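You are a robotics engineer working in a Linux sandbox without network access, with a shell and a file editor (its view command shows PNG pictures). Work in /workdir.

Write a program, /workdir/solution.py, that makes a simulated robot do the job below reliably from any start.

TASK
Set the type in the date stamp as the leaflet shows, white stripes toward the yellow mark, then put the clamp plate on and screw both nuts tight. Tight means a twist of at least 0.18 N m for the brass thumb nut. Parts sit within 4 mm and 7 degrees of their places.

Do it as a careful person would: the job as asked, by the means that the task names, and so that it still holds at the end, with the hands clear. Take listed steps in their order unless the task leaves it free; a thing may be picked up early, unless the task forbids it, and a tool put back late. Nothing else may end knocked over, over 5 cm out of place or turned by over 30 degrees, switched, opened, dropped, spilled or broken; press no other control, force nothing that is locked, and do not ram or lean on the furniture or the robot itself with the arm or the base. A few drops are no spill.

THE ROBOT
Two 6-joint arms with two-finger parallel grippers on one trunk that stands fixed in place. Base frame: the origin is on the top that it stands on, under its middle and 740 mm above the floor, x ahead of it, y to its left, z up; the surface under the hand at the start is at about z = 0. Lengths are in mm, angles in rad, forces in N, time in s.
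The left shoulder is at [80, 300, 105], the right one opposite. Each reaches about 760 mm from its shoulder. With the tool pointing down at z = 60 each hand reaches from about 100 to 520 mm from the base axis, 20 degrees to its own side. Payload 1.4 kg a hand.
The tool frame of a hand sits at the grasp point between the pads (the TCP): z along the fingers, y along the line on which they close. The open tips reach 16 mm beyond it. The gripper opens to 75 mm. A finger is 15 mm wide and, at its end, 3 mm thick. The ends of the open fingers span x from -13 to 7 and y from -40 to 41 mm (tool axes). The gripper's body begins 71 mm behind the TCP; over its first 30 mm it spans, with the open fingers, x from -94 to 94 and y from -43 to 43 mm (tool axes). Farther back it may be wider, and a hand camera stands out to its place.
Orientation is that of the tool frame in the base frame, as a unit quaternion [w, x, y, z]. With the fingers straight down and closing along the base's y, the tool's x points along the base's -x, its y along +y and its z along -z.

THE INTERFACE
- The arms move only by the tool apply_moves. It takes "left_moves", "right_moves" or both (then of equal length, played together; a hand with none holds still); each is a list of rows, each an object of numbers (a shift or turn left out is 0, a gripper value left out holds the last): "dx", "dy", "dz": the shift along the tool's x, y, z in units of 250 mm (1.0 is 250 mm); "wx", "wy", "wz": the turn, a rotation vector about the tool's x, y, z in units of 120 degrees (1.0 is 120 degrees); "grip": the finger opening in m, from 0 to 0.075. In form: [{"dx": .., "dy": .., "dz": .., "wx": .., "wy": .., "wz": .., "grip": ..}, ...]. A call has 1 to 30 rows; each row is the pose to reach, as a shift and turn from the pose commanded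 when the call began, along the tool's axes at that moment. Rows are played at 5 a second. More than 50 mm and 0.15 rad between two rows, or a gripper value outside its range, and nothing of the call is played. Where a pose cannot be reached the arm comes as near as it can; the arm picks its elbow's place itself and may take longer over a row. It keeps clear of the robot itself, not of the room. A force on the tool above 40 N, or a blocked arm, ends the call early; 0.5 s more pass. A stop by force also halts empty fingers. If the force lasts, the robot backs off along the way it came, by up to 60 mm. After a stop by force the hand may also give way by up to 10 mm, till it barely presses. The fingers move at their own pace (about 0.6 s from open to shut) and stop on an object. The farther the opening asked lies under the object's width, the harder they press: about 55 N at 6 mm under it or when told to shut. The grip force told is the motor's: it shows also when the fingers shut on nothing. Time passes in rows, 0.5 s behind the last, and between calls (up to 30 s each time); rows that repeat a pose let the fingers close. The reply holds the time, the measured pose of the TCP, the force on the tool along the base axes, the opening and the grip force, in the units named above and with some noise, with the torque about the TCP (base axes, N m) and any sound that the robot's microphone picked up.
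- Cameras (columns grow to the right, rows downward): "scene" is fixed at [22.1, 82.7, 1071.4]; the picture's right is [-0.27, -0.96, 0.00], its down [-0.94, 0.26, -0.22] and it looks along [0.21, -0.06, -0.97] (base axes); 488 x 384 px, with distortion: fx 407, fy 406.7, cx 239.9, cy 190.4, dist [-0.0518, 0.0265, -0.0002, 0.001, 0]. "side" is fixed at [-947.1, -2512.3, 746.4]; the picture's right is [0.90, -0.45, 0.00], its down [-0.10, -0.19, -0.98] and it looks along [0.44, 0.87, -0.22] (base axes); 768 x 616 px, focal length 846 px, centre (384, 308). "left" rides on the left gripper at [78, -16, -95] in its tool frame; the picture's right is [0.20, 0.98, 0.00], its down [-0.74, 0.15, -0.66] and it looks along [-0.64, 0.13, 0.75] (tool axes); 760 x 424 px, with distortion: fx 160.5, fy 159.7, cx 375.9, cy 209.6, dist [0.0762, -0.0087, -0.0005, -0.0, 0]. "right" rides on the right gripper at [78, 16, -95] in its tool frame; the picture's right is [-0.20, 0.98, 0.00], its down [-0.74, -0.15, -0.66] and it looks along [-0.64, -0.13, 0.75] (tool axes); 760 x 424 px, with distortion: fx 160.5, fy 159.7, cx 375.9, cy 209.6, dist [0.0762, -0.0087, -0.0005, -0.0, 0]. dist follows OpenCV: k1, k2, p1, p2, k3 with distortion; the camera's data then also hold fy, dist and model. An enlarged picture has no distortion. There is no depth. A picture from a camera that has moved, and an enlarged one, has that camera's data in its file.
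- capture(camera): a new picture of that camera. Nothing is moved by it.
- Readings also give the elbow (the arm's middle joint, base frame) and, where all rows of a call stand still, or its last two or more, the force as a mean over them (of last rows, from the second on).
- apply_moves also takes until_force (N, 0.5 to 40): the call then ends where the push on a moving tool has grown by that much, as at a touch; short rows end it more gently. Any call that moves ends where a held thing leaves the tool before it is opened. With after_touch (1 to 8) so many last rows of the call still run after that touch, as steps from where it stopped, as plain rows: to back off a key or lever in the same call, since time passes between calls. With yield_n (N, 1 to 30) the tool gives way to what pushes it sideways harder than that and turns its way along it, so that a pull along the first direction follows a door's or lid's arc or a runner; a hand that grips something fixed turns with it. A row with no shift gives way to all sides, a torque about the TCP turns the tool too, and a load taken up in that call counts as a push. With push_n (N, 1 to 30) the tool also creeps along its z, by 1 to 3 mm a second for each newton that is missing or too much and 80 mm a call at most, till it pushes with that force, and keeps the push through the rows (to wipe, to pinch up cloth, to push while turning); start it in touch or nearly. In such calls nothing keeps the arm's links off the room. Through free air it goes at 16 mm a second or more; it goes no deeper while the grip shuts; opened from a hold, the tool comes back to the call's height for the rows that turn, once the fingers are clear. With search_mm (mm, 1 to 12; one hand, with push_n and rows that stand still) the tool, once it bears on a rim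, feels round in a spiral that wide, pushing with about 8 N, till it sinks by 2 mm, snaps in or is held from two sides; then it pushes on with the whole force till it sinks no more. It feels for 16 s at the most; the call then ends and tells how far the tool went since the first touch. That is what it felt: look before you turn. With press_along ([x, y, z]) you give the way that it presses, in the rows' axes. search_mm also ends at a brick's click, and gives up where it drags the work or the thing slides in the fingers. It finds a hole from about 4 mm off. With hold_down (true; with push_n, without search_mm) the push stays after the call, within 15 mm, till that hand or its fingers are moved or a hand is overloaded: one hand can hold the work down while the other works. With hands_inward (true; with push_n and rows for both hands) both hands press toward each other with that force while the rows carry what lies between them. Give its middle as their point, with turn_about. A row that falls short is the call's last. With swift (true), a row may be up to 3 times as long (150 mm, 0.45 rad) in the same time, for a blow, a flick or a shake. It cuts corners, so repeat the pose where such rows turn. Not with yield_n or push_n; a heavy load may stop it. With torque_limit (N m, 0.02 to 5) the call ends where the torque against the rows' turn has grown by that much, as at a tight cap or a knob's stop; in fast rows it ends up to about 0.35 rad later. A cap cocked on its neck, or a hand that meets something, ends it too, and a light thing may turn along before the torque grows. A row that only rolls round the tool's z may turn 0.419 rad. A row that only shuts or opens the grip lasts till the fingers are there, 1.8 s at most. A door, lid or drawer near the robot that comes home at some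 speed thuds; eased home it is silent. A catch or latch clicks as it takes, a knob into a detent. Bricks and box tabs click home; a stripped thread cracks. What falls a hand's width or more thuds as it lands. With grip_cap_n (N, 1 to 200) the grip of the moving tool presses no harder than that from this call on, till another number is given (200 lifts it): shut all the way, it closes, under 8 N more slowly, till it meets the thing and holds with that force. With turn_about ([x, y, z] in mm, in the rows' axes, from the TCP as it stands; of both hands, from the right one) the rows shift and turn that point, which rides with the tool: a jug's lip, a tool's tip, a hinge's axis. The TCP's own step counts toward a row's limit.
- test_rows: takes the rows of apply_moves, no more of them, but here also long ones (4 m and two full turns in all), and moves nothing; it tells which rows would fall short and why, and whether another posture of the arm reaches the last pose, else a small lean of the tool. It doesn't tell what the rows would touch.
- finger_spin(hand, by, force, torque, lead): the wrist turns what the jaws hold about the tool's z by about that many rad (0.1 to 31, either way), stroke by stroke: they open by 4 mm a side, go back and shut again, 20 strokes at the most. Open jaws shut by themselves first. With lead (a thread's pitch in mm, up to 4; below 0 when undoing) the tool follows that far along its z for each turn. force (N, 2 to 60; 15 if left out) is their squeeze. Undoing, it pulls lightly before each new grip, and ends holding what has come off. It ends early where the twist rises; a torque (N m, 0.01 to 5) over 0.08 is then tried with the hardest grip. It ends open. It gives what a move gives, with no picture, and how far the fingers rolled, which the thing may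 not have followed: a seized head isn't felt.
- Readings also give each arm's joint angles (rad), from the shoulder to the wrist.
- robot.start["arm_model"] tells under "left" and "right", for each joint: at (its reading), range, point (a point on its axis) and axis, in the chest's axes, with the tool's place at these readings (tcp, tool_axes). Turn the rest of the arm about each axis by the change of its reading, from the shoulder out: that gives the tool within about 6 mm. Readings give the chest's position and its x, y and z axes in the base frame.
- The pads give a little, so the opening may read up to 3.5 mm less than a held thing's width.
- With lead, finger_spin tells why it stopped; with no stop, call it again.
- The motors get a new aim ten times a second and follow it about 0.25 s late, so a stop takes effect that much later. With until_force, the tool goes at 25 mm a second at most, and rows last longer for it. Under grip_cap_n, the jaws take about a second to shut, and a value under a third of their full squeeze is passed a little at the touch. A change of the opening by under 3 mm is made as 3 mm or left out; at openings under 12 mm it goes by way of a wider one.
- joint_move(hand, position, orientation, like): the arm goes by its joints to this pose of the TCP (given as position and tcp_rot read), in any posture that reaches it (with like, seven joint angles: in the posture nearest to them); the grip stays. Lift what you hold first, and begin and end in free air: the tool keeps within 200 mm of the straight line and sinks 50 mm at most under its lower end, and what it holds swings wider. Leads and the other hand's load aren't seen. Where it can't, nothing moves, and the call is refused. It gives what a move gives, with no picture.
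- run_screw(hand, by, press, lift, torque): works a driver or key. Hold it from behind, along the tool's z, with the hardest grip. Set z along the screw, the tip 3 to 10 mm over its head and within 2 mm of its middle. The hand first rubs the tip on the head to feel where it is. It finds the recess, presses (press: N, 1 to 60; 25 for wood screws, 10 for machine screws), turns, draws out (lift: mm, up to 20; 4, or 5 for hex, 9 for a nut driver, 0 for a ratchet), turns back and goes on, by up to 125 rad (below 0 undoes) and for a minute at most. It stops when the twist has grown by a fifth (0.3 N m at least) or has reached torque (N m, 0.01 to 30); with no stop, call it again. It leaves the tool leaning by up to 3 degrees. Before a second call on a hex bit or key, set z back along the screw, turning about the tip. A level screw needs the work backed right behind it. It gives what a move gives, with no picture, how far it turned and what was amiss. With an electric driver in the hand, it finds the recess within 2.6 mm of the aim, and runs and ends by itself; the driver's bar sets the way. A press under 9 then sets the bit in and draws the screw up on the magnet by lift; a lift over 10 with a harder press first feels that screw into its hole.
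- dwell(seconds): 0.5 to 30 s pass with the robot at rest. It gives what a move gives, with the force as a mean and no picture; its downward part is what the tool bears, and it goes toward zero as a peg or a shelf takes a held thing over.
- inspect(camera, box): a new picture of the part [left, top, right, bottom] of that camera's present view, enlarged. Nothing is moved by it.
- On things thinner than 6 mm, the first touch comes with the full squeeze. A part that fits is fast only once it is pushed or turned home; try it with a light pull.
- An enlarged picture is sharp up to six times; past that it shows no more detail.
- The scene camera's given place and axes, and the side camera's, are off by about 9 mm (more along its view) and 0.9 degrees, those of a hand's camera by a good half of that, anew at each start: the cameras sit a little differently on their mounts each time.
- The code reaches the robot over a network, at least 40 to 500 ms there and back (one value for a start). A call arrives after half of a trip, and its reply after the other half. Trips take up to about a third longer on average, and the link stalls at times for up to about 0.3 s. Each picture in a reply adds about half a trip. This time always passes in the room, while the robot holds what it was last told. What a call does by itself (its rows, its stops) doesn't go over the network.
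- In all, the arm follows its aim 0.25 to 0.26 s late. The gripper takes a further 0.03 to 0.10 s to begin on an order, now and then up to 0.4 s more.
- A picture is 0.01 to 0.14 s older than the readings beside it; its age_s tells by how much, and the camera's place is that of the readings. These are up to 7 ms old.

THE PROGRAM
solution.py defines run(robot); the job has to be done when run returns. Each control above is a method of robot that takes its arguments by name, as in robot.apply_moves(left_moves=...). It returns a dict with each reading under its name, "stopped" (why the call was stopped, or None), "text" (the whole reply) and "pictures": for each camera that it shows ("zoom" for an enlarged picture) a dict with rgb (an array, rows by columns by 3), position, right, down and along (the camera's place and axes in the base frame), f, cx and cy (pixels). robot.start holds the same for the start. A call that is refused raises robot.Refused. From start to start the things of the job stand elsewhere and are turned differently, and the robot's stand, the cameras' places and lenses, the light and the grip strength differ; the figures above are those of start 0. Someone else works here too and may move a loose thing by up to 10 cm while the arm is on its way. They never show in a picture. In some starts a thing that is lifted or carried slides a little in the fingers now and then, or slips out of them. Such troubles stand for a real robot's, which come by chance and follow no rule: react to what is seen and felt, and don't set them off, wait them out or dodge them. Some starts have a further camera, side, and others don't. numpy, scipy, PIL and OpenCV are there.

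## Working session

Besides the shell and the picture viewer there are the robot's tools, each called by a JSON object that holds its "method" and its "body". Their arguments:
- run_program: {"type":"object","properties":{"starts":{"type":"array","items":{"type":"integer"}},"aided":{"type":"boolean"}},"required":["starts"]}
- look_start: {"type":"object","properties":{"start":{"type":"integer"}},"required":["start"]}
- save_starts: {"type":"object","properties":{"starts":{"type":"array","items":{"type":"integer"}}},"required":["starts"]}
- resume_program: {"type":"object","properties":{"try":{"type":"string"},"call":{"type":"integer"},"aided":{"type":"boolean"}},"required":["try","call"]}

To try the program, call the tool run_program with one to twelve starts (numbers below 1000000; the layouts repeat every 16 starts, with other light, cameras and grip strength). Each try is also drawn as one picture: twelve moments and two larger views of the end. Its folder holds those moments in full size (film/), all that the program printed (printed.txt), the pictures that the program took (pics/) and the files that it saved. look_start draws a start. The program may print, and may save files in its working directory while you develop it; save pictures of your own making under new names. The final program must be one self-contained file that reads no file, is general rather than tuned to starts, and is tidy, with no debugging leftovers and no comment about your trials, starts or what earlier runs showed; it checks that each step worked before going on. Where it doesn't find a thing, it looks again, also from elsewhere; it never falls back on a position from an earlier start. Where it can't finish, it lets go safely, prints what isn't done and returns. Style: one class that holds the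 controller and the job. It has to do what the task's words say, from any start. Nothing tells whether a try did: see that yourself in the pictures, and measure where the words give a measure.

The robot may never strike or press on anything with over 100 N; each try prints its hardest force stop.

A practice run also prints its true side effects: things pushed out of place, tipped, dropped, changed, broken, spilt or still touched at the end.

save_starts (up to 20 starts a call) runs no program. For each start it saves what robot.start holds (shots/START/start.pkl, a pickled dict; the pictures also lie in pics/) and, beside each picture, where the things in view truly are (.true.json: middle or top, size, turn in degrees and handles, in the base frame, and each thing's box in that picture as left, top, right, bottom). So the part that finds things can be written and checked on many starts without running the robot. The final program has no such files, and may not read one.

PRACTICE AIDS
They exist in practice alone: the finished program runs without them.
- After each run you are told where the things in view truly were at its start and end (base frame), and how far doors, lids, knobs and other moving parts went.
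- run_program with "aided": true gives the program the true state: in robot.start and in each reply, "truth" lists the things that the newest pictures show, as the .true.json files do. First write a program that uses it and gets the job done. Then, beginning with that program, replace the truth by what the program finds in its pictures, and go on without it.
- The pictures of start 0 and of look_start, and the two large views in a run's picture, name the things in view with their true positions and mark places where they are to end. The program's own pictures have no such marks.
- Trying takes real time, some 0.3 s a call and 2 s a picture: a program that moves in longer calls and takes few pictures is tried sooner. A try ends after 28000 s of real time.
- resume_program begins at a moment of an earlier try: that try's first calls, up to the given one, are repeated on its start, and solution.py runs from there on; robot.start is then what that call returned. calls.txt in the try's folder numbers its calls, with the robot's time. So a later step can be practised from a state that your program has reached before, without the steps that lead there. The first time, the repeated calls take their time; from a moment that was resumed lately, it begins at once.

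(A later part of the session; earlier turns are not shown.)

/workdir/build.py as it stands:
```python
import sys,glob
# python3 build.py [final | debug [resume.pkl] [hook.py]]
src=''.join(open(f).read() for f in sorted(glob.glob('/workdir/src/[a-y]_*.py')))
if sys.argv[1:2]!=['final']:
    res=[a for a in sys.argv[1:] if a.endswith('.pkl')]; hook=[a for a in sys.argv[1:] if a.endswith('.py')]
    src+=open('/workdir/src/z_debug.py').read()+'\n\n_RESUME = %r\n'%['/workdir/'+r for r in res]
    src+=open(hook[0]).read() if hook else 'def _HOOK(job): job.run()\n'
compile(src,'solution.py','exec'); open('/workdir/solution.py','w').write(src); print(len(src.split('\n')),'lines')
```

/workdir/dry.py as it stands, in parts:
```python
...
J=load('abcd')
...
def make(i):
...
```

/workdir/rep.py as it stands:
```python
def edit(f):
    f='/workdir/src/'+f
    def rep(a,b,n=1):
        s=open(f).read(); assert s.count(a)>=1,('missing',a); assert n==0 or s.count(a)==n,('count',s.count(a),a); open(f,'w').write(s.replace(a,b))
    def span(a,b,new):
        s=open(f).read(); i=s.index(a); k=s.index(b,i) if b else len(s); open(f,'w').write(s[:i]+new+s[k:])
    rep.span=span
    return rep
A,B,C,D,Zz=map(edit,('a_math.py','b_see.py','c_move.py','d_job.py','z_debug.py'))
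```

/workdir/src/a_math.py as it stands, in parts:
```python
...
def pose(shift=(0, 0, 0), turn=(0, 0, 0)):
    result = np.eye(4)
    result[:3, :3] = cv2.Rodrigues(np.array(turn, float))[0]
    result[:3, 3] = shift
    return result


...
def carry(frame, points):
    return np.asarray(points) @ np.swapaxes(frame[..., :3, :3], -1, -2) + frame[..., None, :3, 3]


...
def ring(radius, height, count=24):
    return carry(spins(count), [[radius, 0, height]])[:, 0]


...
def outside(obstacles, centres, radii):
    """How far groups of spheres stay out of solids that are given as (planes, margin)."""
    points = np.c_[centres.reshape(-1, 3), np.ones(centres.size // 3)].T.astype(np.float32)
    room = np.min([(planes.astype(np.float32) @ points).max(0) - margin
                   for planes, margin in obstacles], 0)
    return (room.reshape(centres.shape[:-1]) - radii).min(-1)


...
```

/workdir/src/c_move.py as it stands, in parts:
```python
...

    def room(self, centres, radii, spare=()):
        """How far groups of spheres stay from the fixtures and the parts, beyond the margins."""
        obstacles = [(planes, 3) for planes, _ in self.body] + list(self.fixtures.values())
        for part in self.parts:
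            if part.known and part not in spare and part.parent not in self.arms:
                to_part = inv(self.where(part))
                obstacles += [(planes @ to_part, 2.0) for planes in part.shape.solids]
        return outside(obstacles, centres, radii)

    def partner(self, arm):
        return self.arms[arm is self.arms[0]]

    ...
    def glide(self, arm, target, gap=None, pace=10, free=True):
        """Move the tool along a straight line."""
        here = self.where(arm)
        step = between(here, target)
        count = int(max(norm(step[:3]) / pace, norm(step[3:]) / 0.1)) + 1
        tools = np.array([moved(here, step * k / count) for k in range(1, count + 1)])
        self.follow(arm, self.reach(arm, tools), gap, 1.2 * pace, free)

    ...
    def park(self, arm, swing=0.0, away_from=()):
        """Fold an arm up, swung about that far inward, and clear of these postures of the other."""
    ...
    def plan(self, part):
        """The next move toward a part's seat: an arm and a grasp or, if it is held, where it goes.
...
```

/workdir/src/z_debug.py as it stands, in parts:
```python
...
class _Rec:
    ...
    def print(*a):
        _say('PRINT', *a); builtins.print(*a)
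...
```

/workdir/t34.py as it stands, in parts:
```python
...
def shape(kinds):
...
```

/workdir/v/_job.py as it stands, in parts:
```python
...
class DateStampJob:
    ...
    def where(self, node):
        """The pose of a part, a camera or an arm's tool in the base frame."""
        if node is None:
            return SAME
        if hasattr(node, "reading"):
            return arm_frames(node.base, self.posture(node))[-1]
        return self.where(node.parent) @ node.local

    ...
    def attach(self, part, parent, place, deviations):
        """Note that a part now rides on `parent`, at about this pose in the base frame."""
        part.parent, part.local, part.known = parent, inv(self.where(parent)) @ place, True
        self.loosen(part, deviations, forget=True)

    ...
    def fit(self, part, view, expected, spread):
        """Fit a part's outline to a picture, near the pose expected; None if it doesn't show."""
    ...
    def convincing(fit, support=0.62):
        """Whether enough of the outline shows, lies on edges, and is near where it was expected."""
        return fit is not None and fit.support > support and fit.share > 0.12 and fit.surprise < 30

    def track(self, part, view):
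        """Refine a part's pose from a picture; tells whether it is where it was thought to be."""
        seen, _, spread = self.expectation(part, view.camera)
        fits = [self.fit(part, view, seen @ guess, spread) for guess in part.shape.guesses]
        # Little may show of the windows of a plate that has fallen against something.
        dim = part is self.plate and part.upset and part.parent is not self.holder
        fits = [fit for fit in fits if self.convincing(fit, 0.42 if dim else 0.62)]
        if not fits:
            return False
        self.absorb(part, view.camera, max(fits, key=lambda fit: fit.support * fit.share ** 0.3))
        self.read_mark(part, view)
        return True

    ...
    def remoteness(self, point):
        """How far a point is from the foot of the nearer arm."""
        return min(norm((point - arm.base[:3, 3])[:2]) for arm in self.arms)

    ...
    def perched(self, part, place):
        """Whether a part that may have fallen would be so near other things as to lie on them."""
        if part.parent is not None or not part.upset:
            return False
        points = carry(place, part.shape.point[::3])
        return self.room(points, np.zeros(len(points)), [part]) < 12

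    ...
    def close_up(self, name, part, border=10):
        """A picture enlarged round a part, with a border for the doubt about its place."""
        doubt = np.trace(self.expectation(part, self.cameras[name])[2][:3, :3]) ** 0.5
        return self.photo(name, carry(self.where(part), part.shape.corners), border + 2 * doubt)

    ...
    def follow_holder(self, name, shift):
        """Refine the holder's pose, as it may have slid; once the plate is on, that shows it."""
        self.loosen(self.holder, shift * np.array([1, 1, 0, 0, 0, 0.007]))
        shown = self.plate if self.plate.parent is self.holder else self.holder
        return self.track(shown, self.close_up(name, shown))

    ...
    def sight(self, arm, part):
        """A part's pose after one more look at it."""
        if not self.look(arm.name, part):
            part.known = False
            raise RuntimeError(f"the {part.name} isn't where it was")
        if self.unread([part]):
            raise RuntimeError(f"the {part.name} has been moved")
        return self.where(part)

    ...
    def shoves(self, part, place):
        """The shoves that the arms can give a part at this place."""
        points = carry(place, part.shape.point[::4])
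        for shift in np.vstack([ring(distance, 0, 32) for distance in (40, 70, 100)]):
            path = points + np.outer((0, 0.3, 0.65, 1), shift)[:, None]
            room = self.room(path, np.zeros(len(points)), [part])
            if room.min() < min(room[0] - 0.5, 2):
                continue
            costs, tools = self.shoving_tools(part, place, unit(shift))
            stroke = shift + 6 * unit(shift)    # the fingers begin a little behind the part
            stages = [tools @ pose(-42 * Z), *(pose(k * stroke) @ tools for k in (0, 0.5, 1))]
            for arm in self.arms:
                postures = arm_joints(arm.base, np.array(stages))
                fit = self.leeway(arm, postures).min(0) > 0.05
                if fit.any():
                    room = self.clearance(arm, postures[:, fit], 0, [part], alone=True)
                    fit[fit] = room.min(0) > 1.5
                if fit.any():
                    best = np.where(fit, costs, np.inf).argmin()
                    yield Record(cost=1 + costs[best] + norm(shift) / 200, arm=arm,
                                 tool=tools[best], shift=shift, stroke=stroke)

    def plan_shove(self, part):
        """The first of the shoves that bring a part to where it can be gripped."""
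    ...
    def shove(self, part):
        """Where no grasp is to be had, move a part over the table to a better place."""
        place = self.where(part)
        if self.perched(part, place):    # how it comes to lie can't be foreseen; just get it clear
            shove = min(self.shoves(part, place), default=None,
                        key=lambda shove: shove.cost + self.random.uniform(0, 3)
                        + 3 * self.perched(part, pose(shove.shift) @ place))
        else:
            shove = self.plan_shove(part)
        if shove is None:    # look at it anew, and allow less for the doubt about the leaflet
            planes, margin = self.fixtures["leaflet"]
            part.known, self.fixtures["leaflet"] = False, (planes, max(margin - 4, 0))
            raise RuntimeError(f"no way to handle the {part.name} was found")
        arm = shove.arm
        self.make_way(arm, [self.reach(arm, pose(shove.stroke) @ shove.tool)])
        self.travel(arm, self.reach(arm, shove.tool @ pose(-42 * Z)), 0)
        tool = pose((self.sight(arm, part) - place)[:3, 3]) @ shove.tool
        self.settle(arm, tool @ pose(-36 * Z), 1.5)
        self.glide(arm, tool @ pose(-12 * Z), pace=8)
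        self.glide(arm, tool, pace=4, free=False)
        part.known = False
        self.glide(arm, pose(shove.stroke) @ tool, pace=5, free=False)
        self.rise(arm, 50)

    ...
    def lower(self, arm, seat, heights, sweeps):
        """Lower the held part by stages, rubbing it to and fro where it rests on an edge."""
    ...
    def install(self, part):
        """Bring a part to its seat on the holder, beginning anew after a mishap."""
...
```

View /workdir/mz.png

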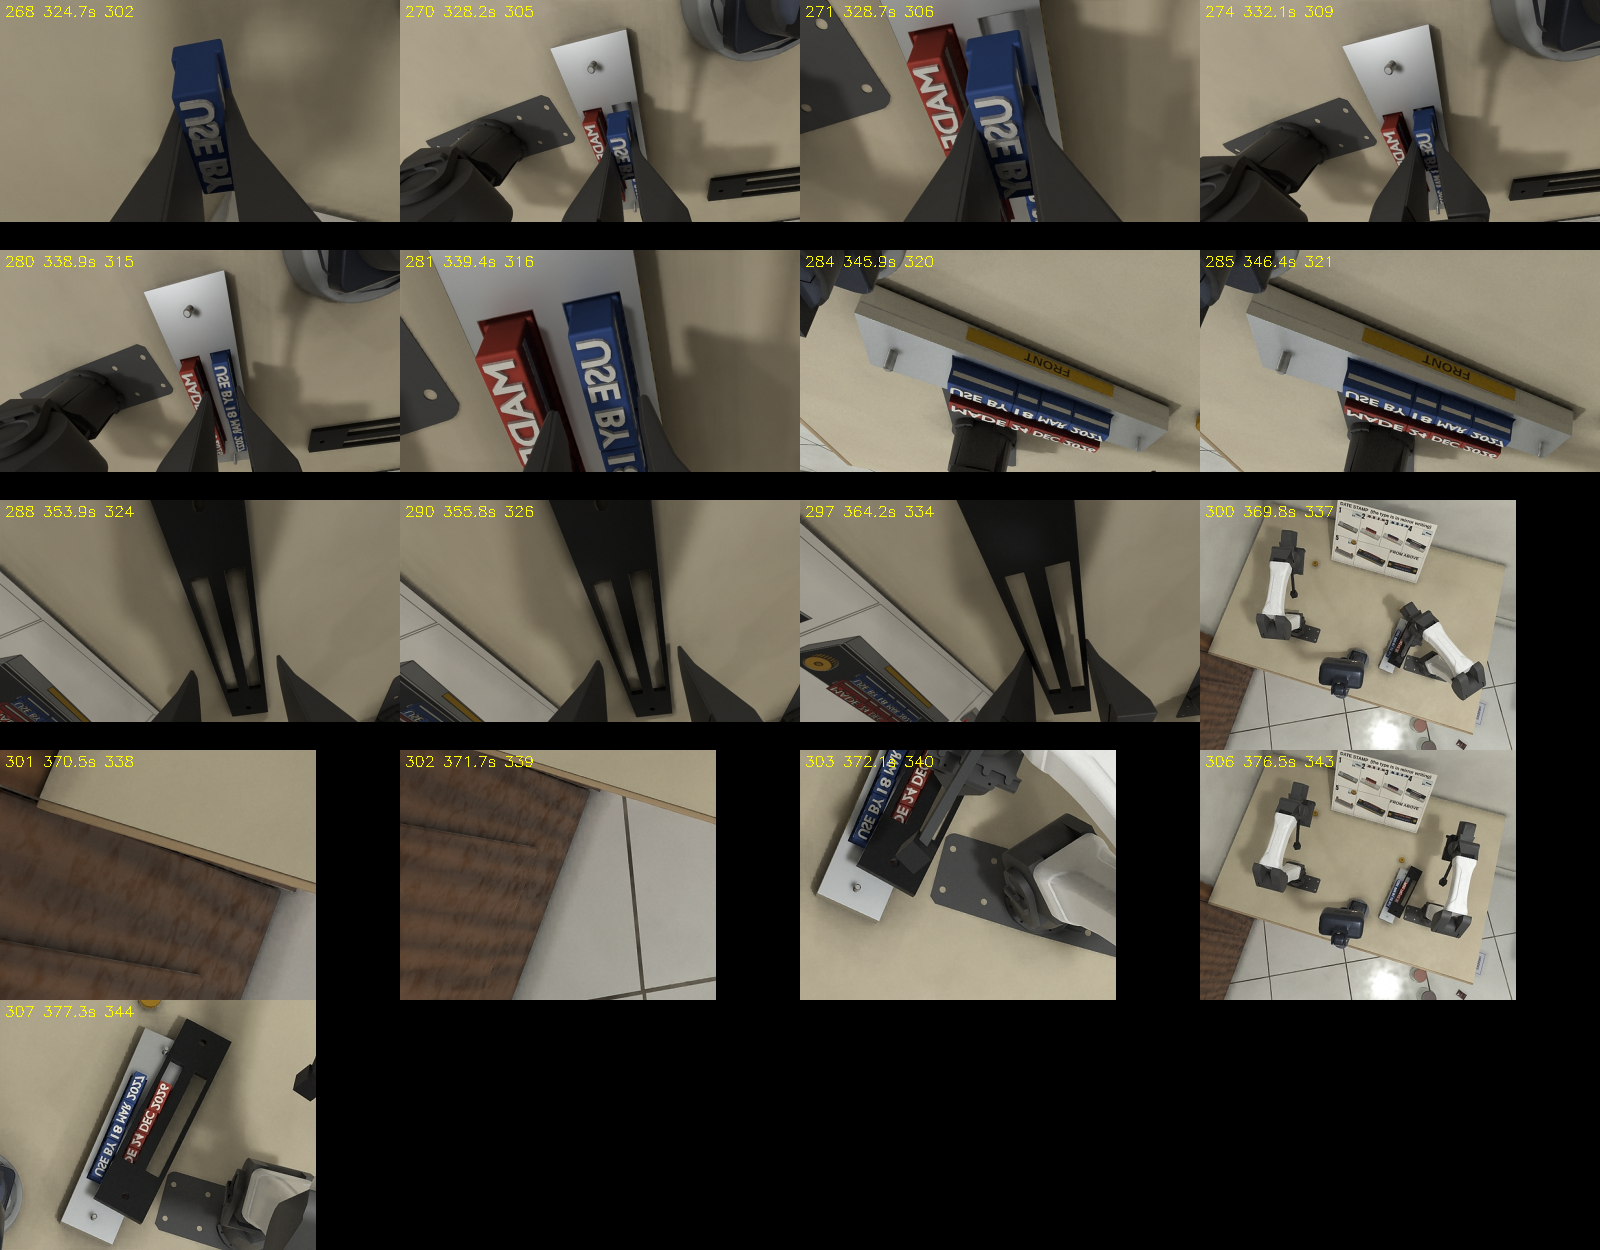

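```bash
cd /workdir && sed -n '420,$p' src/b_see.py; grep -n "def fit_plate" -A 16 src/d_job.py; cat > solution.py <<'EOF'
def run(robot):
    print("\n".join(l for l in robot.start["text"].split("\n") if not l.startswith(("left_", "chest"))))
EOF
```

```text
        mask = tints(view.rgb, view.level)[colour].astype(np.uint8)
        eye = self.where(view.camera)[:3, 3]
        join = 2 * int(1.5 * view.f / norm(eye - self.ground(view, view.size / 2, 12)) + 1) + 1
        mask = cv2.morphologyEx(mask, cv2.MORPH_CLOSE, np.ones((join, join), np.uint8))
        found = []
        for contour in cv2.findContours(mask, cv2.RETR_EXTERNAL, cv2.CHAIN_APPROX_SIMPLE)[0]:
            rim = cv2.convexHull(contour)[:, 0].astype(float)
            middle = (rim.min(0) + rim.max(0)) / 2
            spot = self.ground(view, middle, 12)
            scale = view.f / carry(inv(self.where(view.camera)), [spot])[0, 2]
            area = (cv2.contourArea(contour) + cv2.arcLength(contour, True) / 2) / scale ** 2
            in_reach = self.remoteness(spot) < 830 and spot[0] > -130
            printed = entry(self.fixtures["leaflet"][0], eye, spot[None], -8)[0] < 1
            if 70 < area < 6000 and in_reach and not printed:
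                found.append(Record(rim=rim, middle=middle, spot=spot, scale=scale))
        return found

    def perched(self, part, place):
        """Whether a part that may have fallen would be so near other things as to lie on them."""
        if part.parent is not None or not part.upset:
            return False
        points = carry(place, part.shape.point[::3])
        return self.room(points, np.zeros(len(points)), [part]) < 12

    def fallen(self, colour):
        return any(part.upset and part.parent is None and part.shape.colour == colour
                   for part in self.parts)

    def guesses(self, view, blob, parts):
        """Which parts, resting how, would look like the blob: (misfit, part, pose), best first."""
        fan = ring(1, 0)[:, :2]
        extent = (blob.rim @ fan.T).max(0) + 0.5
        to_camera = inv(self.where(view.camera))
        result = []
        for part in parts:
            shape = part.shape
            for (floor, _), rest in itertools.product(PERCHES[:1 + 2 * part.upset], shape.rests):
                places = pose(floor * Z) @ spins(48) @ rest
                height = carry(places[0], [shape.centre])[0, 2]
                places[:, :2, 3] += self.ground(view, blob.middle, height)[:2]
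                pixels = self.pixels(view, carry(to_camera @ places, shape.corners))
                excess = extent - (pixels @ fan.T).max(1) - shape.rounding * blob.scale
                shift = excess @ fan * 2 / len(fan)
                excess -= shift @ fan.T
                excess -= np.clip(excess.mean(1, keepdims=True), -1.5, 1.5)
                misfit = excess.std(1) / blob.scale + abs(excess.mean(1)) / blob.scale / 2
                best = misfit.argmin()
                places[best, :3, 3] += (self.ground(view, blob.middle + shift[best], height)
                                        - self.ground(view, blob.middle, height))
                if floor == 0 or self.perched(part, places[best]):
                    result.append((misfit[best] + 0.8 * (rest[2, 2] < 0.9), part, places[best]))
        return sorted(result, key=lambda guess: guess[0])

    def try_guess(self, part, view, place, error):
        """Fit a part that is supposed to rest at about this place."""
        seen = inv(self.where(view.camera)) @ place
        slope = adjoint(seen) @ self.sensitivity(view.camera)
        axes = np.kron(np.eye(2), place[:3, :3])
        deviations = (PERCH_DOUBT * self.perched(part, place)
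                      + (error, error, 0.5, 0.01, 0.01, error / part.shape.radius))
        spread = axes.T @ np.diag(np.square(deviations)) @ axes
        ray = np.r_[unit(inv(seen)[:3, 3]), 0, 0, 0]
        doubt = slope @ self.covariance @ slope.T
        spread[3:, 3:] += doubt[3:, 3:]
        return self.fit(part, view, seen, spread + 2 * np.outer(ray, ray) * np.trace(doubt[:3, :3]))

    def accept_guess(self, part, view, place, fit):
        """Take over a fit that was made from a guess; a part that has moved begins afresh."""
        seen, _, spread = self.expectation(part, view.camera)
        twin = min(spins(2), key=lambda twin: norm(between(seen, fit.seen @ twin)[3:]))
        if part in self.nuts:
            twin = twin @ pose(turn=between(fit.seen @ twin, seen)[5] * Z)
        fit.seen, turn = fit.seen @ twin, adjoint(twin)
        fit.information, fit.pull = turn @ fit.information @ turn.T, turn @ fit.pull
        offset = between(seen, fit.seen)
        doubt = spread + inv(fit.information + np.diag(np.repeat([0.01, 30], 3)))
        if not part.known or offset @ inv(doubt) @ offset > 25:
            for other in self.loose():
                if norm(self.where(other)[:3, 3] - place[:3, 3]) < 12:
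                    other.known = False
            deviations = PERCH_DOUBT * self.perched(part, place) + (40, 40, 0.4, 0.004, 0.004, 0.3)
            self.attach(part, None, place @ twin, deviations)
            part.facing = 0
        self.absorb(part, view.camera, fit)
        self.read_mark(part, view)

    def loose(self):
        return [part for part in self.parts if part.known and part.parent is None]

    def whole(self, view, blob, colour):
        """Whether a blob is neither cut by the picture's border nor partly covered."""
        rim = blob.rim + 2.5 * blob.scale * unit(blob.rim - blob.middle + 1e-6)
        if (rim < 1).any() or (rim > view.size - 2).any():
            return False
        height = 55 if self.fallen(colour) else 6
        points = np.array([self.ground(view, pixel, height) for pixel in rim])
        eye = self.where(view.camera)[:3, 3]
        covers = [part.shape.solids[0] @ inv(self.where(part))
                  for part in self.parts if part.known and part.shape.colour != colour]
        covered = any((entry(planes, eye, points, -3) < 1).any() for planes in covers)
        margin = 16 if view.name == "scene" else 3
        return not covered and not self.behind_robot(view.camera, points, margin).any()

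    def identify(self, view, blob, colour):
        """Make out which part a blob is, and take its pose; gives the part or None."""
        if not self.whole(view, blob, colour):
            return None
        parts = [part for part in self.parts
                 if part.shape.colour == colour and (part.parent is None or not part.known)]
        if colour == "brass":    # the nuts are alike: it is one that was near, else a missing one
            parts.sort(key=lambda nut: norm(self.middle(nut) - blob.spot) if nut.known else 45)
            del parts[1:]
        trials = []
        for misfit, part, place in self.guesses(view, blob, parts)[:3]:
            fit = self.try_guess(part, view, place, 1.5) if misfit < 2.5 else None
            if self.convincing(fit) and fit.share > 0.55 and fit.support > 0.75:
                unlikely = 0.2 * (place[2, 2] < 0.9 and not part.upset)
                if place[2, 2] < -0.9:    # upside down, a nut shows the same edges and its hub
                    unlikely += -0.15 if part in self.nuts else 0.05
                trials.append((fit.support - 0.1 * misfit - unlikely, part, place, fit))
        if not trials:
            return None
        _, part, place, fit = max(trials, key=lambda trial: trial[0])
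        self.accept_guess(part, view, place, fit)
        return part

    def scan(self, view, template, cell, yaws):
        """The places on the table at which a template of greyness and darkness matches best."""
        xs, ys = np.arange(-400, 1150, cell), np.arange(-950, 1000, cell)
        floor = np.stack(np.meshgrid(xs, ys, [0.0], indexing="ij"), -1)[:, :, 0]
        layers = {}
        for z in sorted({0, *template[:, 2]}):
            points = (floor + z * Z).reshape(-1, 3)
            in_camera = carry(inv(self.where(view.camera)), points)
            pixels = self.pixels(view, in_camera)
            shown = (in_camera[:, 2] > 20) & (pixels > 0).all(1) & (pixels < view.size - 1).all(1)
            shown[shown] = ~(self.behind_robot(view.camera, points[shown], 10)
                             | self.behind_leaflet(view.camera, points[shown]))
            rgb = np.log(self.sample(view.rgb, pixels.reshape(len(xs), -1, 2)) + 8)
            looks = np.stack([rgb[..., 2] - rgb[..., 0], -rgb.mean(2)], -1)
            shown = shown.reshape(looks.shape[:2])
            if z == 0:
                ahead = shown & (norm(floor[..., :2] - (280, 50), axis=2) < 320)
                table = np.median(looks[ahead if ahead.any() else ~ahead], axis=0)
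            looks = np.clip((looks - table - (0.08, 0.45)) / (0.06, 0.25), -1, 1)
            grey, dark = np.moveaxis(looks, -1, 0)
            layers[z] = np.stack([np.minimum(grey, -dark), dark]).astype(np.float32) * shown
        rim = int(np.ceil(norm(template[:, :2], axis=1).max() / cell))
        total = np.zeros((len(yaws), len(xs) - 2 * rim, len(ys) - 2 * rim), np.float32)
        for sums, yaw in zip(total, yaws):
            cells = np.rint(carry(pose(turn=yaw * Z), template[:, :3])[:, :2] / cell).astype(int)
            for (i, j), (z, *weights) in zip(rim + cells, template[:, 2:]):
                for layer, weight in zip(layers[z], weights):
                    if weight:
                        sums += np.float32(weight) * layer[i:i + sums.shape[0], j:j + sums.shape[1]]
        found, near = [], int(50 / cell)
        for _ in range(4):
            k, i, j = np.unravel_index(total.argmax(), total.shape)
            found.append((total[k, i, j] / abs(template[:, 3:]).sum(),
                          pose((xs[i + rim], ys[j + rim], 0), yaws[k] * Z)))
            total[:, max(i - near, 0):i + near, max(j - near, 0):j + near] = -np.inf
        return found

    def find_leaflet(self, view):
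        """Find the leaflet, which stands with its back to a wall; tells how well it matched."""
        yaws = np.radians(np.arange(-210, 31, 3))
        score, place = self.scan(view, leaflet_template(), 10, yaws)[0]
        if self.leaflet is None or score > self.leaflet.score:
            self.leaflet = Record(score=score, seen=inv(self.where(view.camera)) @ place)
        return self.leaflet.score

    def map_room(self):
        """Fence off the leaflet, the wall behind it, and all that is well aside of the things."""
        camera = self.where(self.cameras["scene"])
        place = camera @ self.leaflet.seen
        # The camera's pose is corrected as time goes on; the leaflet stays on the table.
        ray = (place - camera)[:3, 3]
        place = pose(camera[:3, 3] - ray * camera[2, 3] / ray[2],
                     np.arctan2(place[1, 0], place[0, 0]) * Z)
        self.fixtures["leaflet"] = (solid(LEAFLET) @ inv(place), 12)
        for slant in (-0.05, 0.05):    # the leaflet may stand a little askew
            self.fixtures["wall", slant] = (np.array([[slant, -1, 0, 102]]) @ inv(place), 12)
        self.screens = [solid(LEAFLET) @ inv(place), np.array([[0, -1, 0, 95]]) @ inv(place)]
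        things = [carry(self.where(part), part.shape.corners) for part in self.loose()]
        points = np.vstack([carry(place, box((-190, 190), [-100], [0])), [0, 0, 0],
                            *(arm.base[:3, 3] for arm in self.arms), *things])
        self.table = solid(np.vstack([points * (1, 1, 0) + z * Z for z in (-900, 900)]))
        for name, way in (("left side", -place[:3, 0]), ("right side", place[:3, 0])):
            self.fixtures[name] = (np.r_[-way, (points @ way).max() + 150][None], 5)

    def confirm(self, name, part, place):
        """Fit the holder or the plate about where its template matched."""
        view = self.photo(name, carry(place, part.shape.corners), 25)
        eye = self.where(view.camera)[:3, 3]
        trials = []
        for height, tilt in PERCHES:
            guess = pose((eye - place[:3, 3]) * height / eye[2]) @ place @ pose(turn=tilt)
            perched = self.perched(part, guess)
            fit = self.try_guess(part, view, guess, 4) if perched or height == 0 else None
            if self.convincing(fit) and fit.share > 0.45 and fit.support > 0.72 + 0.06 * perched:
                trials.append((guess, fit))
        if trials:
            self.accept_guess(part, view, *max(trials, key=lambda trial: trial[1].support))

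    def discover(self, name):
        """Take a closer look at all that a camera shows and that isn't accounted for."""
        if not self.holder.known and self.holder.facing:
            self.holder.known = self.follow_holder(name, 5)
        view = self.photo(name)
        for part, weights in ((self.plate, (0, 1)), (self.holder, (1, 0))):
            if not part.known:
                bare = all(other.parent is not part for other in self.parts)
                template = slab_template(part.shape.top, weights, bare)
                for score, place in self.scan(view, template, 5, np.radians(range(0, 180, 4))):
                    if score > 0.42 and not part.known:
                        self.confirm(name, part, place)
        corners = [(0, 0), (0, 1), (1, 0), (1, 1)] if name == "scene" else []
        for corner in [None, *corners]:
            if all(part.known for part in self.blocks + self.nuts):
                break
            view = view if corner is None else self.photo(name, corner=corner)
            for blob, colour in self.strangers(view):
                if self.whole(view, blob, colour):
                    self.notice(self.photo(name, blob.spot[None], 50))

    def strangers(self, view):
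        """The blobs where no part of their colour, nor the yellow mark, is known to be."""
        for colour in SMALL_PART_COLOURS:
            alike = [part for part in self.parts if part.shape.colour == colour]
            alike += [self.holder] * (colour == "brass" and not self.fallen(colour))
            for blob in self.blobs(view, colour):
                eye = self.where(view.camera)[:3, 3]
                bounds = [part.shape.bounds @ inv(self.where(part)) for part in alike if part.known]
                if all(entry(planes, eye, blob.spot[None], 2)[0] == np.inf for planes in bounds):
                    yield blob, colour

    def notice(self, view):
        """Make out the strangers in a picture."""
        for blob, colour in self.strangers(view):
            self.identify(view, blob, colour)

    def register(self, name):
        """Line a camera up roughly, by the shift that brings most of its blobs onto known parts."""
        view = self.photo(name)
        pairs = [(part, blob) for colour in SMALL_PART_COLOURS for blob in self.blobs(view, colour)
                 for part in self.loose() if part.shape.colour == colour and blob.scale > 0.35
                 and norm((blob.spot - self.where(part)[:3, 3])[:2]) < 75
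                 and self.whole(view, blob, colour)]
        if not pairs:
            return
        centres = np.array([self.middle(part) for part, _ in pairs])
        shifts = np.array([self.ground(view, blob.middle, centre[2]) - centre
                           for (_, blob), centre in zip(pairs, centres)])
        slack = 8 + 0.08 * norm(centres[:, None] - centres, axis=2)
        agree = norm(shifts[:, None] - shifts, axis=2) < slack
        for k in np.flatnonzero(agree[np.argmax(agree.sum(1) - norm(shifts, axis=1) / 40)]):
            part, blob = pairs[k]
            seen, _, spread = self.expectation(part, view.camera)
            centre = carry(seen, [part.shape.centre])[0]
            ray = unit(np.r_[(blob.middle - view.centre) / view.f, 1])
            step = np.r_[seen[:3, :3].T @ (ray * (ray @ centre) - centre), 0, 0, 0]
            across = np.pad(np.eye(3) - np.outer(ray @ seen[:3, :3], ray @ seen[:3, :3]), (0, 3))
            if step @ inv(spread + 16 * np.eye(6)) @ step < 14:
                fit = Record(seen=moved(seen, step), information=across / 16, pull=0)
                self.absorb(part, view.camera, fit)

    def close_up(self, name, part, border=10):
        """A picture enlarged round a part, with a border for the doubt about its place."""
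        doubt = np.trace(self.expectation(part, self.cameras[name])[2][:3, :3]) ** 0.5
        return self.photo(name, carry(self.where(part), part.shape.corners), border + 2 * doubt)

    def look(self, name, part):
        """Picture a part and refine its pose; tells whether it was made out."""
        if self.perched(part, self.where(part)):
            self.loosen(part, PERCH_DOUBT / 3)
        view = self.close_up(name, part)
        colour = part.shape.colour
        if part.parent is None and colour in SMALL_PART_COLOURS:
            for blob in sorted(self.blobs(view, colour),
                               key=lambda blob: norm(blob.spot - self.where(part)[:3, 3]))[:2]:
                if self.identify(view, blob, colour) is part:
                    return True
        return part.known and self.track(part, view)

    def follow_holder(self, name, shift):
        """Refine the holder's pose, as it may have slid; once the plate is on, that shows it."""
        self.loosen(self.holder, shift * np.array([1, 1, 0, 0, 0, 0.007]))
        shown = self.plate if self.plate.parent is self.holder else self.holder
        return self.track(shown, self.close_up(name, shown))

    def fills(self, block, view):
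        """Whether a block's colour shows where it should stand; None if that place is hidden."""
        half = block.shape.corners[:, 0].max() - 2
        points = box(np.linspace(-half, half, 9), (-5, 0, 5), (16, 22, 28))
        points = carry(self.where(block), points)
        pixels = self.pixels(view, carry(inv(self.where(view.camera)), points))
        inside = ((pixels > 0) & (pixels < view.size)).all(1)
        clear = inside & ~self.hidden(block, view.camera, points)
        if clear.sum() < 10:
            return None
        coloured = tints(self.sample(view.rgb, pixels[clear]), view.level)[block.shape.colour]
        return bool(coloured.mean() > 0.2)

    def find_fingertips(self, arm):
        """The fingertips in a hand's picture show how its camera sits."""
        tips = Record(name="fingertips", parent=arm, local=SAME, state=None,
                      shape=fingertip_shape(arm.gap))
        return self.track(tips, self.close_up(arm.name, tips, 0))
396:    def fit_plate(self, arm, seat):
397-        """The plate hides the holder, so it comes in from a side that leaves the camera a view."""
398-        aside = arm.side * np.sign((seat @ inv(arm.held.local))[1, 1])
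399-        offset = self.hover(arm, seat, [(0, y * aside, 44) for y in (40, -50, 60, -65, 25, -35)])
400-        self.glide(arm, self.over(arm, seat, y=offset[1] / 5, z=33), pace=8)
401-        self.look(arm.name, self.holder)
402-        self.glide(arm, self.over(arm, seat, z=29), pace=3)
403-        self.settle(arm, self.over(arm, seat, z=29), 0.5)
404-        sweeps = [(5, 0, 0), (0, 4, 0), (0, 0, 0.025), (9, 0, 0), (0, 7, 0), (13, 0, 0)]
405-        if not self.lower(arm, seat, (18, 11, -1), sweeps):
406-            raise RuntimeError("the clamp plate doesn't go down over the type and the studs")
407-        self.plate.shape = plate_shape(seated=True)
408-        self.leave_on_holder(arm, seat, 72)
409-
410-    def stud_costs(self, shift):
411-        """With the holder shifted: the cost of getting at both studs, and of each hold on it."""
412-        holder, nut = self.holder, self.nuts[0]
```

{"method": "resume_program", "body": {"try": "runs/076_start220", "call": 361}}

```text
start 220: the program ran to its end; ended at 489 s after 0 calls; force stops 0; side effects: none; picture: runs/077_start220/film.png
truly, at the start (base frame, mm): type holder middle [116.0, -144.0, 24.0], turned 172.0 degrees; red word block middle [150.0, -6.0, 17.0], turned 123.0 degrees; red day block middle [168.0, -221.0, 17.0], turned 119.0 degrees; red month block middle [135.0, 120.0, 17.0], turned 163.0 degrees; red year block middle [235.0, -321.0, 17.0], turned -62.0 degrees; blue word block middle [345.0, -209.0, 17.0], turned -148.0 degrees; blue day block middle [316.0, 261.0, 17.0], turned -150.0 degrees; blue month block middle [203.0, 108.0, 17.0], turned 71.0 degrees; blue year block middle [228.0, 457.0, 17.0], turned -54.0 degrees; clamp plate middle [281.0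, 87.0, 4.0], turned 82.0 degrees; brass thumb nut middle [390.0, 326.0, 7.0], turned -111.0 degrees; brass thumb nut middle [284.0, -128.0, 7.0], turned 15.0 degrees; date stamp leaflet middle [529.0, 50.0, 133.0], turned -90.0 degrees
truly, at the end (base frame, mm): type holder middle [136.0, -141.0, 24.0], turned 173.0 degrees; red word block middle [92.0, -151.0, 37.0], turned 173.0 degrees; red day block middle [125.0, -155.0, 37.0], turned 173.0 degrees; red month block middle [150.0, -158.0, 37.0], turned 174.0 degrees; red year block middle [182.0, -162.0, 37.0], turned 173.0 degrees; blue word block middle [96.0, -121.0, 37.0], turned 173.0 degrees; blue day block middle [128.0, -125.0, 37.0], turned 173.0 degrees; blue month block middle [151.0, -128.0, 37.0], turned 174.0 degrees; blue year block middle [184.0, -132.0, 37.0], turned 173.0 degrees; clamp plate middle [181.0, -221.0, 4.0], turned -4.0 degrees; brass thumb nut middle [390.0, 326.0, 7.0], turned -111.0 degrees; brass thumb nut middle [284.0, -128.0, 7.0], turned 15.0 degrees; date stamp leaflet middle [529.0, 50.0, 133.0], turned -90.0 degrees
t: 488.9
right_position: [109.2, -171.5, 91.6]
right_tcp_rot: [0.012, 0.055, 0.998, 0.025]
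right_contact_force: [0.2, -2.5, -0.8]
right_moment: [0.0, -0.02, 0.05]
right_finger_gap: 0.0
right_gripper_force: 39.2
right_joint angles: [0.916, -0.518, 0.0, 2.337, 1.269, 1.564, 1.026]
right_elbow: [-6.9, -387.9, 334.0]
right joints allow a turn about the tool's z of: [1.047, -3.665]
stopped in row 13 (right hand): the held thing left the tool; the commanded pose is now the measured one
```

```bash
cd /workdir && python3 build.py && cat > t4.py <<'EOF'
from dry import *
np.set_printoptions(linewidth=200,precision=2,suppress=True)
def setup(i,hold,plate):
    j,R=make(i)
    if hold is not None: j.attach(j.holder,None,J.pose((hold[0],hold[1],0),np.radians(hold[2])*J.Z),[1]*6)
    for b in j.blocks: j.attach(b,j.holder,j.where(j.holder)@b.places[0],[1]*6)
    j.attach(j.plate,None,J.pose((plate[0],plate[1],0),np.radians(plate[2])*J.Z),[1]*6); j.plate.upset=True
    for a in j.arms: j.park(a)
    return j
if __name__=='__main__':
    j=setup(12,(136,-141,173),(181,-221,-4))
    print('perched',j.perched(j.plate,j.where(j.plate)),'plan',j.plan(j.plate))
    t=time.time(); s=j.plan_shove(j.plate); print(s and (s.cost,s.arm.name,s.shift),time.time()-t)
    for s in sorted(j.shoves(j.plate,j.where(j.plate)),key=lambda s:s.cost): print(round(s.cost,1),s.arm.name,s.shift.round(),j.perched(j.plate,J.pose(s.shift)@j.where(j.plate)),round(j.remoteness(j.where(j.plate)[:3,3]+s.shift)))
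EOF
python3 t4.py 2>&1 | head -70; sed -n '/^def plate_shape/,/^def stud_shape/p' src/a_math.py
```

```text
2372 lines
perched True plan namespace(arm=namespace(name='right', side=-1, base=array([[   1.,    0.,    0.,   60.],
       [   0.,    1.,    0., -300.],
       [   0.,    0.,    1.,  105.],
       [   0.,    0.,    0.,    1.]]), lowest=array([-2.58, -1.54, -1.08, -1.54, -1.54, -2.06]), highest=array([3.02, 2.06, 1.48, 1.54, 1.54, 2.06]), offset=array([0., 0., 0., 0., 0., 0.]), drift=array([0., 0., 0., 0., 0., 0.]), offsets=slice(24, 30, None), drifts=slice(30, 36, None), lag=array([[-0.,  0., -0., -0.,  0., -0.],
       [-0.,  0., -0., -0.,  0., -0.]]), rising=array([0, 0, 1, 0, 0, 0]), astray=False, refusals=[], held=None, width=0, doubts=0, reading=array([-0.  , -0.35,  0.32,  1.25,  0.  , -0.  ]), gap=74.9, angles=[0.009, 0.457, 0.0, 1.286, 1.422, 1.56, 0.009], twist=0.01, command=array([ 0.  , -0.35,  0.32,  1.25,  0.  ,  0.  ]), pictured=(array([ 0.01,  0.46, -0.28,  1.42,  0.01,  0.01]), array([1, 1, 1, 1, 1, 1])), mount=array([[ -0.2 ,  -0.74,  -0.64,  77.84],
       [  0.98,  -0.15,  -0.13,  16.41],
       [  0.  ,  -0.66,   0.75, -95.25],
       [  0.  ,   0.  ,   0.  ,   1.  ]])), width=14.5, tool=array([[-1. , -0. ,  0. , -0. ],
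       [-0. ,  1. ,  0. , -0. ],
       [-0. ,  0. , -1. , 17.5],
       [ 0. ,  0. ,  0. ,  1. ]]))
(np.float64(1.2), 'right', array([-36.96,  15.31,   0.  ])) 1.4833505153656006
1.2 right [-15.  37.   0.] True 157
1.2 right [-22.  33.   0.] True 150
1.2 right [-28.  28.   0.] True 142
1.2 right [-33.  22.   0.] True 134
1.2 right [-37.  15.   0.] True 126
1.2 right [-39.   8.   0.] True 119
1.2 right [-40.   0.   0.] True 113
1.2 right [-39.  -8.   0.] True 108
1.4 right [-27.  65.   0.] True 172
1.4 right [-39.  58.   0.] True 160
1.4 right [-49.  49.   0.] True 147
1.4 right [-58.  39.   0.] True 134
1.4 right [-65.  27.   0.] True 120
1.4 right [-69.  14.   0.] True 106
1.4 right [-70.   0.   0.] True 94
1.4 right [-69. -14.   0.] True 84
1.4 right [ 8. 39.  0.] True 175
1.4 right [ 0. 40.  0.] True 170
1.4 right [-8. 39.  0.] True 164
1.4 left [-40.   0.   0.] True 113
1.5 right [-71.  71.   0.] True 158
1.5 right [-83.  56.   0.] True 140
1.5 right [-92.  38.   0.] True 121
1.5 right [-98.  20.   0.] True 101
1.5 right [-100.    0.    0.] True 82
1.5 right [-98. -20.   0.] True 64
1.5 left [-70.   0.   0.] True 94
1.7 right [15. 37.  0.] True 179
1.7 left [-39.   8.   0.] True 119
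1.8 right [27. 65.  0.] True 206
2.2 left [-37.  15.   0.] True 126
7.2 right [40.  0.  0.] True 179
7.2 right [39.  8.  0.] True 182
7.2 right [37. 15.  0.] True 184
7.2 right [ -0. -40.   0.] True 127
7.2 right [  8. -39.   0.] True 135
7.2 right [ 15. -37.   0.] True 143
7.2 right [ 22. -33.   0.] True 150
7.2 right [ 28. -28.   0.] True 158
7.2 right [ 33. -22.   0.] True 164
7.2 right [ 37. -15.   0.] True 170
7.2 right [39. -8.  0.] True 175
7.4 right [70.  0.  0.] True 207
7.4 right [69. 14.  0.] True 211
7.4 right [ 14. -69.   0.] True 135
7.4 right [ 27. -65.   0.] True 148
7.4 right [ 39. -58.   0.] True 161
7.4 right [ 49. -49.   0.] True 173
7.4 right [ 58. -39.   0.] False 184
7.4 right [ 65. -27.   0.] False 193
7.4 right [ 69. -14.   0.] False 201
7.5 right [100.   0.   0.] True 235
7.5 right [98. 20.  0.] True 240
7.5 right [92. 38.  0.] True 243
7.5 right [ 20. -98.   0.] True 142
7.5 right [ 38. -92.   0.] True 160
7.5 right [ 56. -83.   0.] False 177
7.5 right [ 71. -71.   0.] False 192
def plate_shape(seated=False):
    """A frame with two windows; once it is seated, the type fills them and only its rim shows."""
    spans = [((-122, -66), (-29, 29)), ((66, 122), (-29, 29)), ((-122, 122), (-29, -22.75)),
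             ((-122, 122), (22.75, 29)), ((-122, 122), (-7.25, 7.25))]
    bodies = [box(*np.array([xs, ys, (0, PLATE_THICKNESS)]) + (1, -1)) for xs, ys in spans]
    edges = [edge for body in bodies for edge in hull_edges(body, "dark")]
    if seated:    # its long lower edges are lost in their mirror image on the holder
        edges = [(a, b, *rest) for a, b, *rest in hull_edges(np.vstack(bodies), "dark")
                 if max(a[2], b[2]) > 2 or a[0] == b[0]]
        edges += flat_edges(rectangle((-121, 121), (-28, 28), PLATE_THICKNESS - 1), "face")
    shape = make_shape("dark", bodies, edges, 3, 1.0)
    shape.grasps = make_grasps([0], 58, (0, 0, 1.5), (0, 0, 16), (0, -10, 10, 20, -20, 30))
    # Where it is hemmed in, it can be taken off its middle, or by the bar between the windows.
    for width, xs in ((58, (-60, -30, 30, 60)), (14.5, (-40, 0, 40))):
        for x in xs:
            shape.grasps += make_grasps([0], width, (x, 0, 1.5), (0, 0, 16), (0, 15), abs(x) / 20)
    shape.twins = spins(2)
    return shape


def holder_shape():
    edges = flat_edges(rectangle((-122, 122), (-31, 31), HOLDER_TOP), "rim")
    for y in ROWS.values():
        edges += flat_edges(rectangle((-66, 66), (y - 9.8, y + 9.8), HOLDER_TOP), "hollow")
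    studs = [box((x - 3, x + 3), (-3, 3), (HOLDER_TOP, STUD_TOP)) for x in (-STUD_X, STUD_X)]
    shape = make_shape("grey", [box((-122, 122), (-31, 31), (0, HOLDER_TOP)), *studs], edges, 3)
    shape.grasps = make_grasps((0, np.pi), 62, (0, 0, 8), (-3, 0, 16), (0, -12, 12, 24))
    shape.mark = Record(y=31.3, half=52, band=(3, 27), height=10, mix=(0, 1, -1))
    return shape


def stud_shape():
```

```bash
cd /workdir && sed -n '/^def apart/,/^def solid/p' src/a_math.py && cat > e3.py <<'EOF'
from rep import *
B('''    def track(self, part, view):
        """Refine a part's pose from a picture; tells whether it is where it was thought to be."""''','''    def track(self, part, view, share=0.0):
        """Refine a part's pose from a picture; tells whether it is where it was thought to be."""''')
B('''        fits = [fit for fit in fits if self.convincing(fit, 0.42 if dim else 0.62)]
''','''        fits = [fit for fit in fits
                if self.convincing(fit, 0.42 if dim else 0.62) and fit.share > share]
''')
B('''self.holder.known = self.follow_holder(name, 5)''','''self.holder.known = self.follow_holder(name, 10, share=0.4)''')
B('''    def follow_holder(self, name, shift):''','''    def follow_holder(self, name, shift, share=0.0):''')
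B('''        return self.track(shown, self.close_up(name, shown))''','''        return self.track(shown, self.close_up(name, shown), share)''')
C.span('''    def room(self, centres, radii, spare=()):''','''    def partner(self, arm):''','''    def obstacles(self, spare):
        """The fixtures and the parts: bounding planes and the distance to keep from them."""
        obstacles = [(planes, 3) for planes, _ in self.body] + list(self.fixtures.values())
        for part in self.parts:
            if part.known and part not in spare and part.parent not in self.arms:
                to_part = inv(self.where(part))
                obstacles += [(planes @ to_part, 2.0) for planes in part.shape.solids]
        return obstacles

    def room(self, centres, radii, spare=()):
        """How far groups of spheres stay from the obstacles, beyond the margins."""
        return outside(self.obstacles(spare), centres, radii)

''')
D('''        points = carry(place, part.shape.point[::4])
        for shift in np.vstack([ring(distance, 0, 32) for distance in (40, 70, 100)]):
            path = points + np.outer((0, 0.3, 0.65, 1), shift)[:, None]
            room = self.room(path, np.zeros(len(points)), [part])
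            if room.min() < min(room[0] - 0.5, 2):
                continue
''','''        points, obstacles = carry(place, part.shape.point[::4]), self.obstacles([part])
        for shift in np.vstack([ring(distance, 0, 32) for distance in (40, 70, 100)]):
            path = points + np.outer((0, 0.3, 0.65, 1), shift)[:, None]
            rooms = np.array([outside([each], path, np.zeros(len(points))) for each in obstacles])
            if rooms.min() < min(rooms[:, 0].min() - 0.5, 2):
                continue
            # A part that touches one thing had better not go against another, or an arm's foot.
            before, after = (self.remoteness(place[:3, 3] + k * shift) for k in (0, 1))
            cramped = (after < min(before, 190)
                       or (rooms.min(1) < np.minimum(rooms[:, 0] - 3, 2)).any())
''')
D('''                    yield Record(cost=1 + costs[best] + norm(shift) / 200, arm=arm,
                                 tool=tools[best], shift=shift, stroke=stroke)''','''                    yield Record(cost=1 + costs[best] + norm(shift) / 200 + 12 * cramped, arm=arm,
                                 tool=tools[best], shift=shift, stroke=stroke)''')
D('''        place = self.where(part)
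        if self.perched(part, place):    # how it comes to lie can't be foreseen; just get it clear
''','''        place = self.where(part)
        perched = self.perched(part, place)
        if perched:    # how it comes to lie can't be foreseen; just get it clear
''')
D('''        part.known = False
        self.glide(arm, pose(shove.stroke) @ tool, pace=5, free=False)
''','''        part.known = False
        self.holder.known = not perched    # it may get dragged along
        self.glide(arm, pose(shove.stroke) @ tool, pace=5, free=False)
''')
D('''        if not self.lower(arm, seat, (18, 11, -1), sweeps):
''','''        if not self.lower(arm, seat, (18, 11, -1), sweeps):
            self.holder.known = False
''')
EOF
python3 e3.py && python3 build.py && awk 'length>100' src/[a-d]*.py; sed -i "s/print('perched',j.perched(j.plate,j.where(j.plate)),'plan',j.plan(j.plate))/pass/" t4.py; python3 t4.py | head -24; grep -n "follow_holder" src/z_debug.py; grep INSTALL runs/069_start204/trace.txt runs/068_start188/trace.txt | grep plate | cut -c1-100; cat hooks/h52.py
```

```text
def apart(centres, radii, other_centres, other_radii):
    """The least distance between two groups of spheres, for one such pair or many."""
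    distances = norm(centres[..., :, None, :] - other_centres[..., None, :, :], axis=-1)
    return (distances - radii[:, None] - other_radii).min((-1, -2))


def outside(obstacles, centres, radii):
    """How far groups of spheres stay out of solids that are given as (planes, margin)."""
    points = np.c_[centres.reshape(-1, 3), np.ones(centres.size // 3)].T.astype(np.float32)
    room = np.min([(planes.astype(np.float32) @ points).max(0) - margin
                   for planes, margin in obstacles], 0)
    return (room.reshape(centres.shape[:-1]) - radii).min(-1)


def solid(points):
2384 lines
(np.float64(7.2), 'right', array([40.,  0.,  0.])) 0.8946893215179443
7.2 right [40.  0.  0.] True 179
7.2 right [ 22. -33.   0.] True 150
7.2 right [ 28. -28.   0.] True 158
7.2 right [ 33. -22.   0.] True 164
7.2 right [ 37. -15.   0.] True 170
7.2 right [39. -8.  0.] True 175
7.4 right [70.  0.  0.] True 207
7.4 right [ 27. -65.   0.] True 148
7.4 right [ 39. -58.   0.] True 161
7.4 right [ 49. -49.   0.] True 173
7.4 right [ 58. -39.   0.] False 184
7.4 right [ 65. -27.   0.] False 193
7.4 right [ 69. -14.   0.] False 201
7.5 right [100.   0.   0.] True 235
7.5 right [ 38. -92.   0.] True 160
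7.5 right [ 56. -83.   0.] False 177
7.5 right [ 71. -71.   0.] False 192
7.5 right [ 83. -56.   0.] False 205
7.5 right [ 92. -38.   0.] False 217
7.5 right [ 98. -20.   0.] False 227
13.2 right [-15.  37.   0.] True 157
13.2 right [-22.  33.   0.] True 150
13.2 right [-28.  28.   0.] True 142
66:    wrap('follow_holder', lambda s, r, n, sh: _say('   holder', n, r, _p6(s.holder.local)))
runs/069_start204/trace.txt: 338 p171  320.5 INSTALL clamp plate call 338 offsets [array([-1.8, -0.3
runs/068_start188/trace.txt: 291 p139  338.9 INSTALL clamp plate call 291 offsets [array([-1.8, -0.2
def _HOOK(job):
    arm = job.arms[0]
    def q(roll, pitch=1.375, elbow=0.54): return (np.array([-0.129, 1.045, elbow, pitch, 1.76, roll]) - JOINT_ZERO) * JOINT_SIGNS['left']
    job.travel(arm, q(-1.0) + arm.offset + arm.drift, 42)
    for roll in (-1.4, -1.7, -1.85, -1.95, -1.99, -2.017, -1.9, -1.0):
        try:
            job.play(arm, job.subdivide(arm, [arm.command, q(roll)], 47, 0.142)[1:])
        except RuntimeError as e:
            print(e); job.regain(arm)
        r = job.robot.log[-1][2]
        print(roll, arm.angles, r['left_contact_force'], r['left_moment'], [l for l in r['text'].split('\n') if 'left joints' in l or 'reach' in l])
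```

```bash
cd /workdir && sed -i "s/lambda s, r, n, sh: _say('   holder'/lambda s, r, n, sh, **k: _say('   holder'/" src/z_debug.py && cat > hooks/h53.py <<'EOF'
def _HOOK(job):
    job.holder.local = job.holder.local @ pose((20, 3, 0))
    job.install(job.plate)
EOF
python3 build.py debug runs/068_start188/ck_291.pkl hooks/h53.py
```

```text
2386 lines
```

{"method": "resume_program", "body": {"try": "runs/068_start188", "call": 291}}

```text
start 188: the program ran to its end; ended at 443 s after 72 calls; force stops 0; side effects: none; picture: runs/078_start188/film.png
truly, at the start (base frame, mm): type holder middle [116.0, -144.0, 24.0], turned 172.0 degrees; red word block middle [150.0, -6.0, 17.0], turned 123.0 degrees; red day block middle [168.0, -221.0, 17.0], turned 119.0 degrees; red month block middle [135.0, 120.0, 17.0], turned 163.0 degrees; red year block middle [235.0, -321.0, 17.0], turned -62.0 degrees; blue word block middle [345.0, -209.0, 17.0], turned -148.0 degrees; blue day block middle [316.0, 261.0, 17.0], turned -150.0 degrees; blue month block middle [203.0, 108.0, 17.0], turned 71.0 degrees; blue year block middle [228.0, 457.0, 17.0], turned -54.0 degrees; clamp plate middle [281.0, 87.0, 4.0], turned 82.0 degrees; brass thumb nut middle [390.0, 326.0, 7.0], turned -111.0 degrees; brass thumb nut middle [284.0, -128.0, 7.0], turned 15.0 degrees; date stamp leaflet middle [529.0, 50.0, 133.0], turned -90.0 degrees
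truly, at the end (base frame, mm): type holder middle [116.0, -144.0, 24.0], turned 172.0 degrees; red word block middle [73.0, -153.0, 37.0], turned 172.0 degrees; red day block middle [105.0, -157.0, 37.0], turned 172.0 degrees; red month block middle [129.0, -161.0, 37.0], turned 172.0 degrees; red year block middle [161.0, -165.0, 37.0], turned 172.0 degrees; blue word block middle [76.0, -123.0, 37.0], turned 172.0 degrees; blue day block middle [109.0, -128.0, 37.0], turned 171.0 degrees; blue month block middle [133.0, -131.0, 37.0], turned 172.0 degrees; blue year block middle [165.0, -135.0, 37.0], turned 172.0 degrees; clamp plate middle [116.0, -144.0, 34.0], turned -8.0 degrees; brass thumb nut middle [390.0, 326.0, 7.0], turned -111.0 degrees; brass thumb nut middle [284.0, -128.0, 7.0], turned 15.0 degrees; date stamp leaflet middle [529.0, 50.0, 133.0], turned -90.0 degrees
Trouble: the clamp plate doesn't go down over the type and the studs.
sim 443 s, wall 180 s, 72 calls
```

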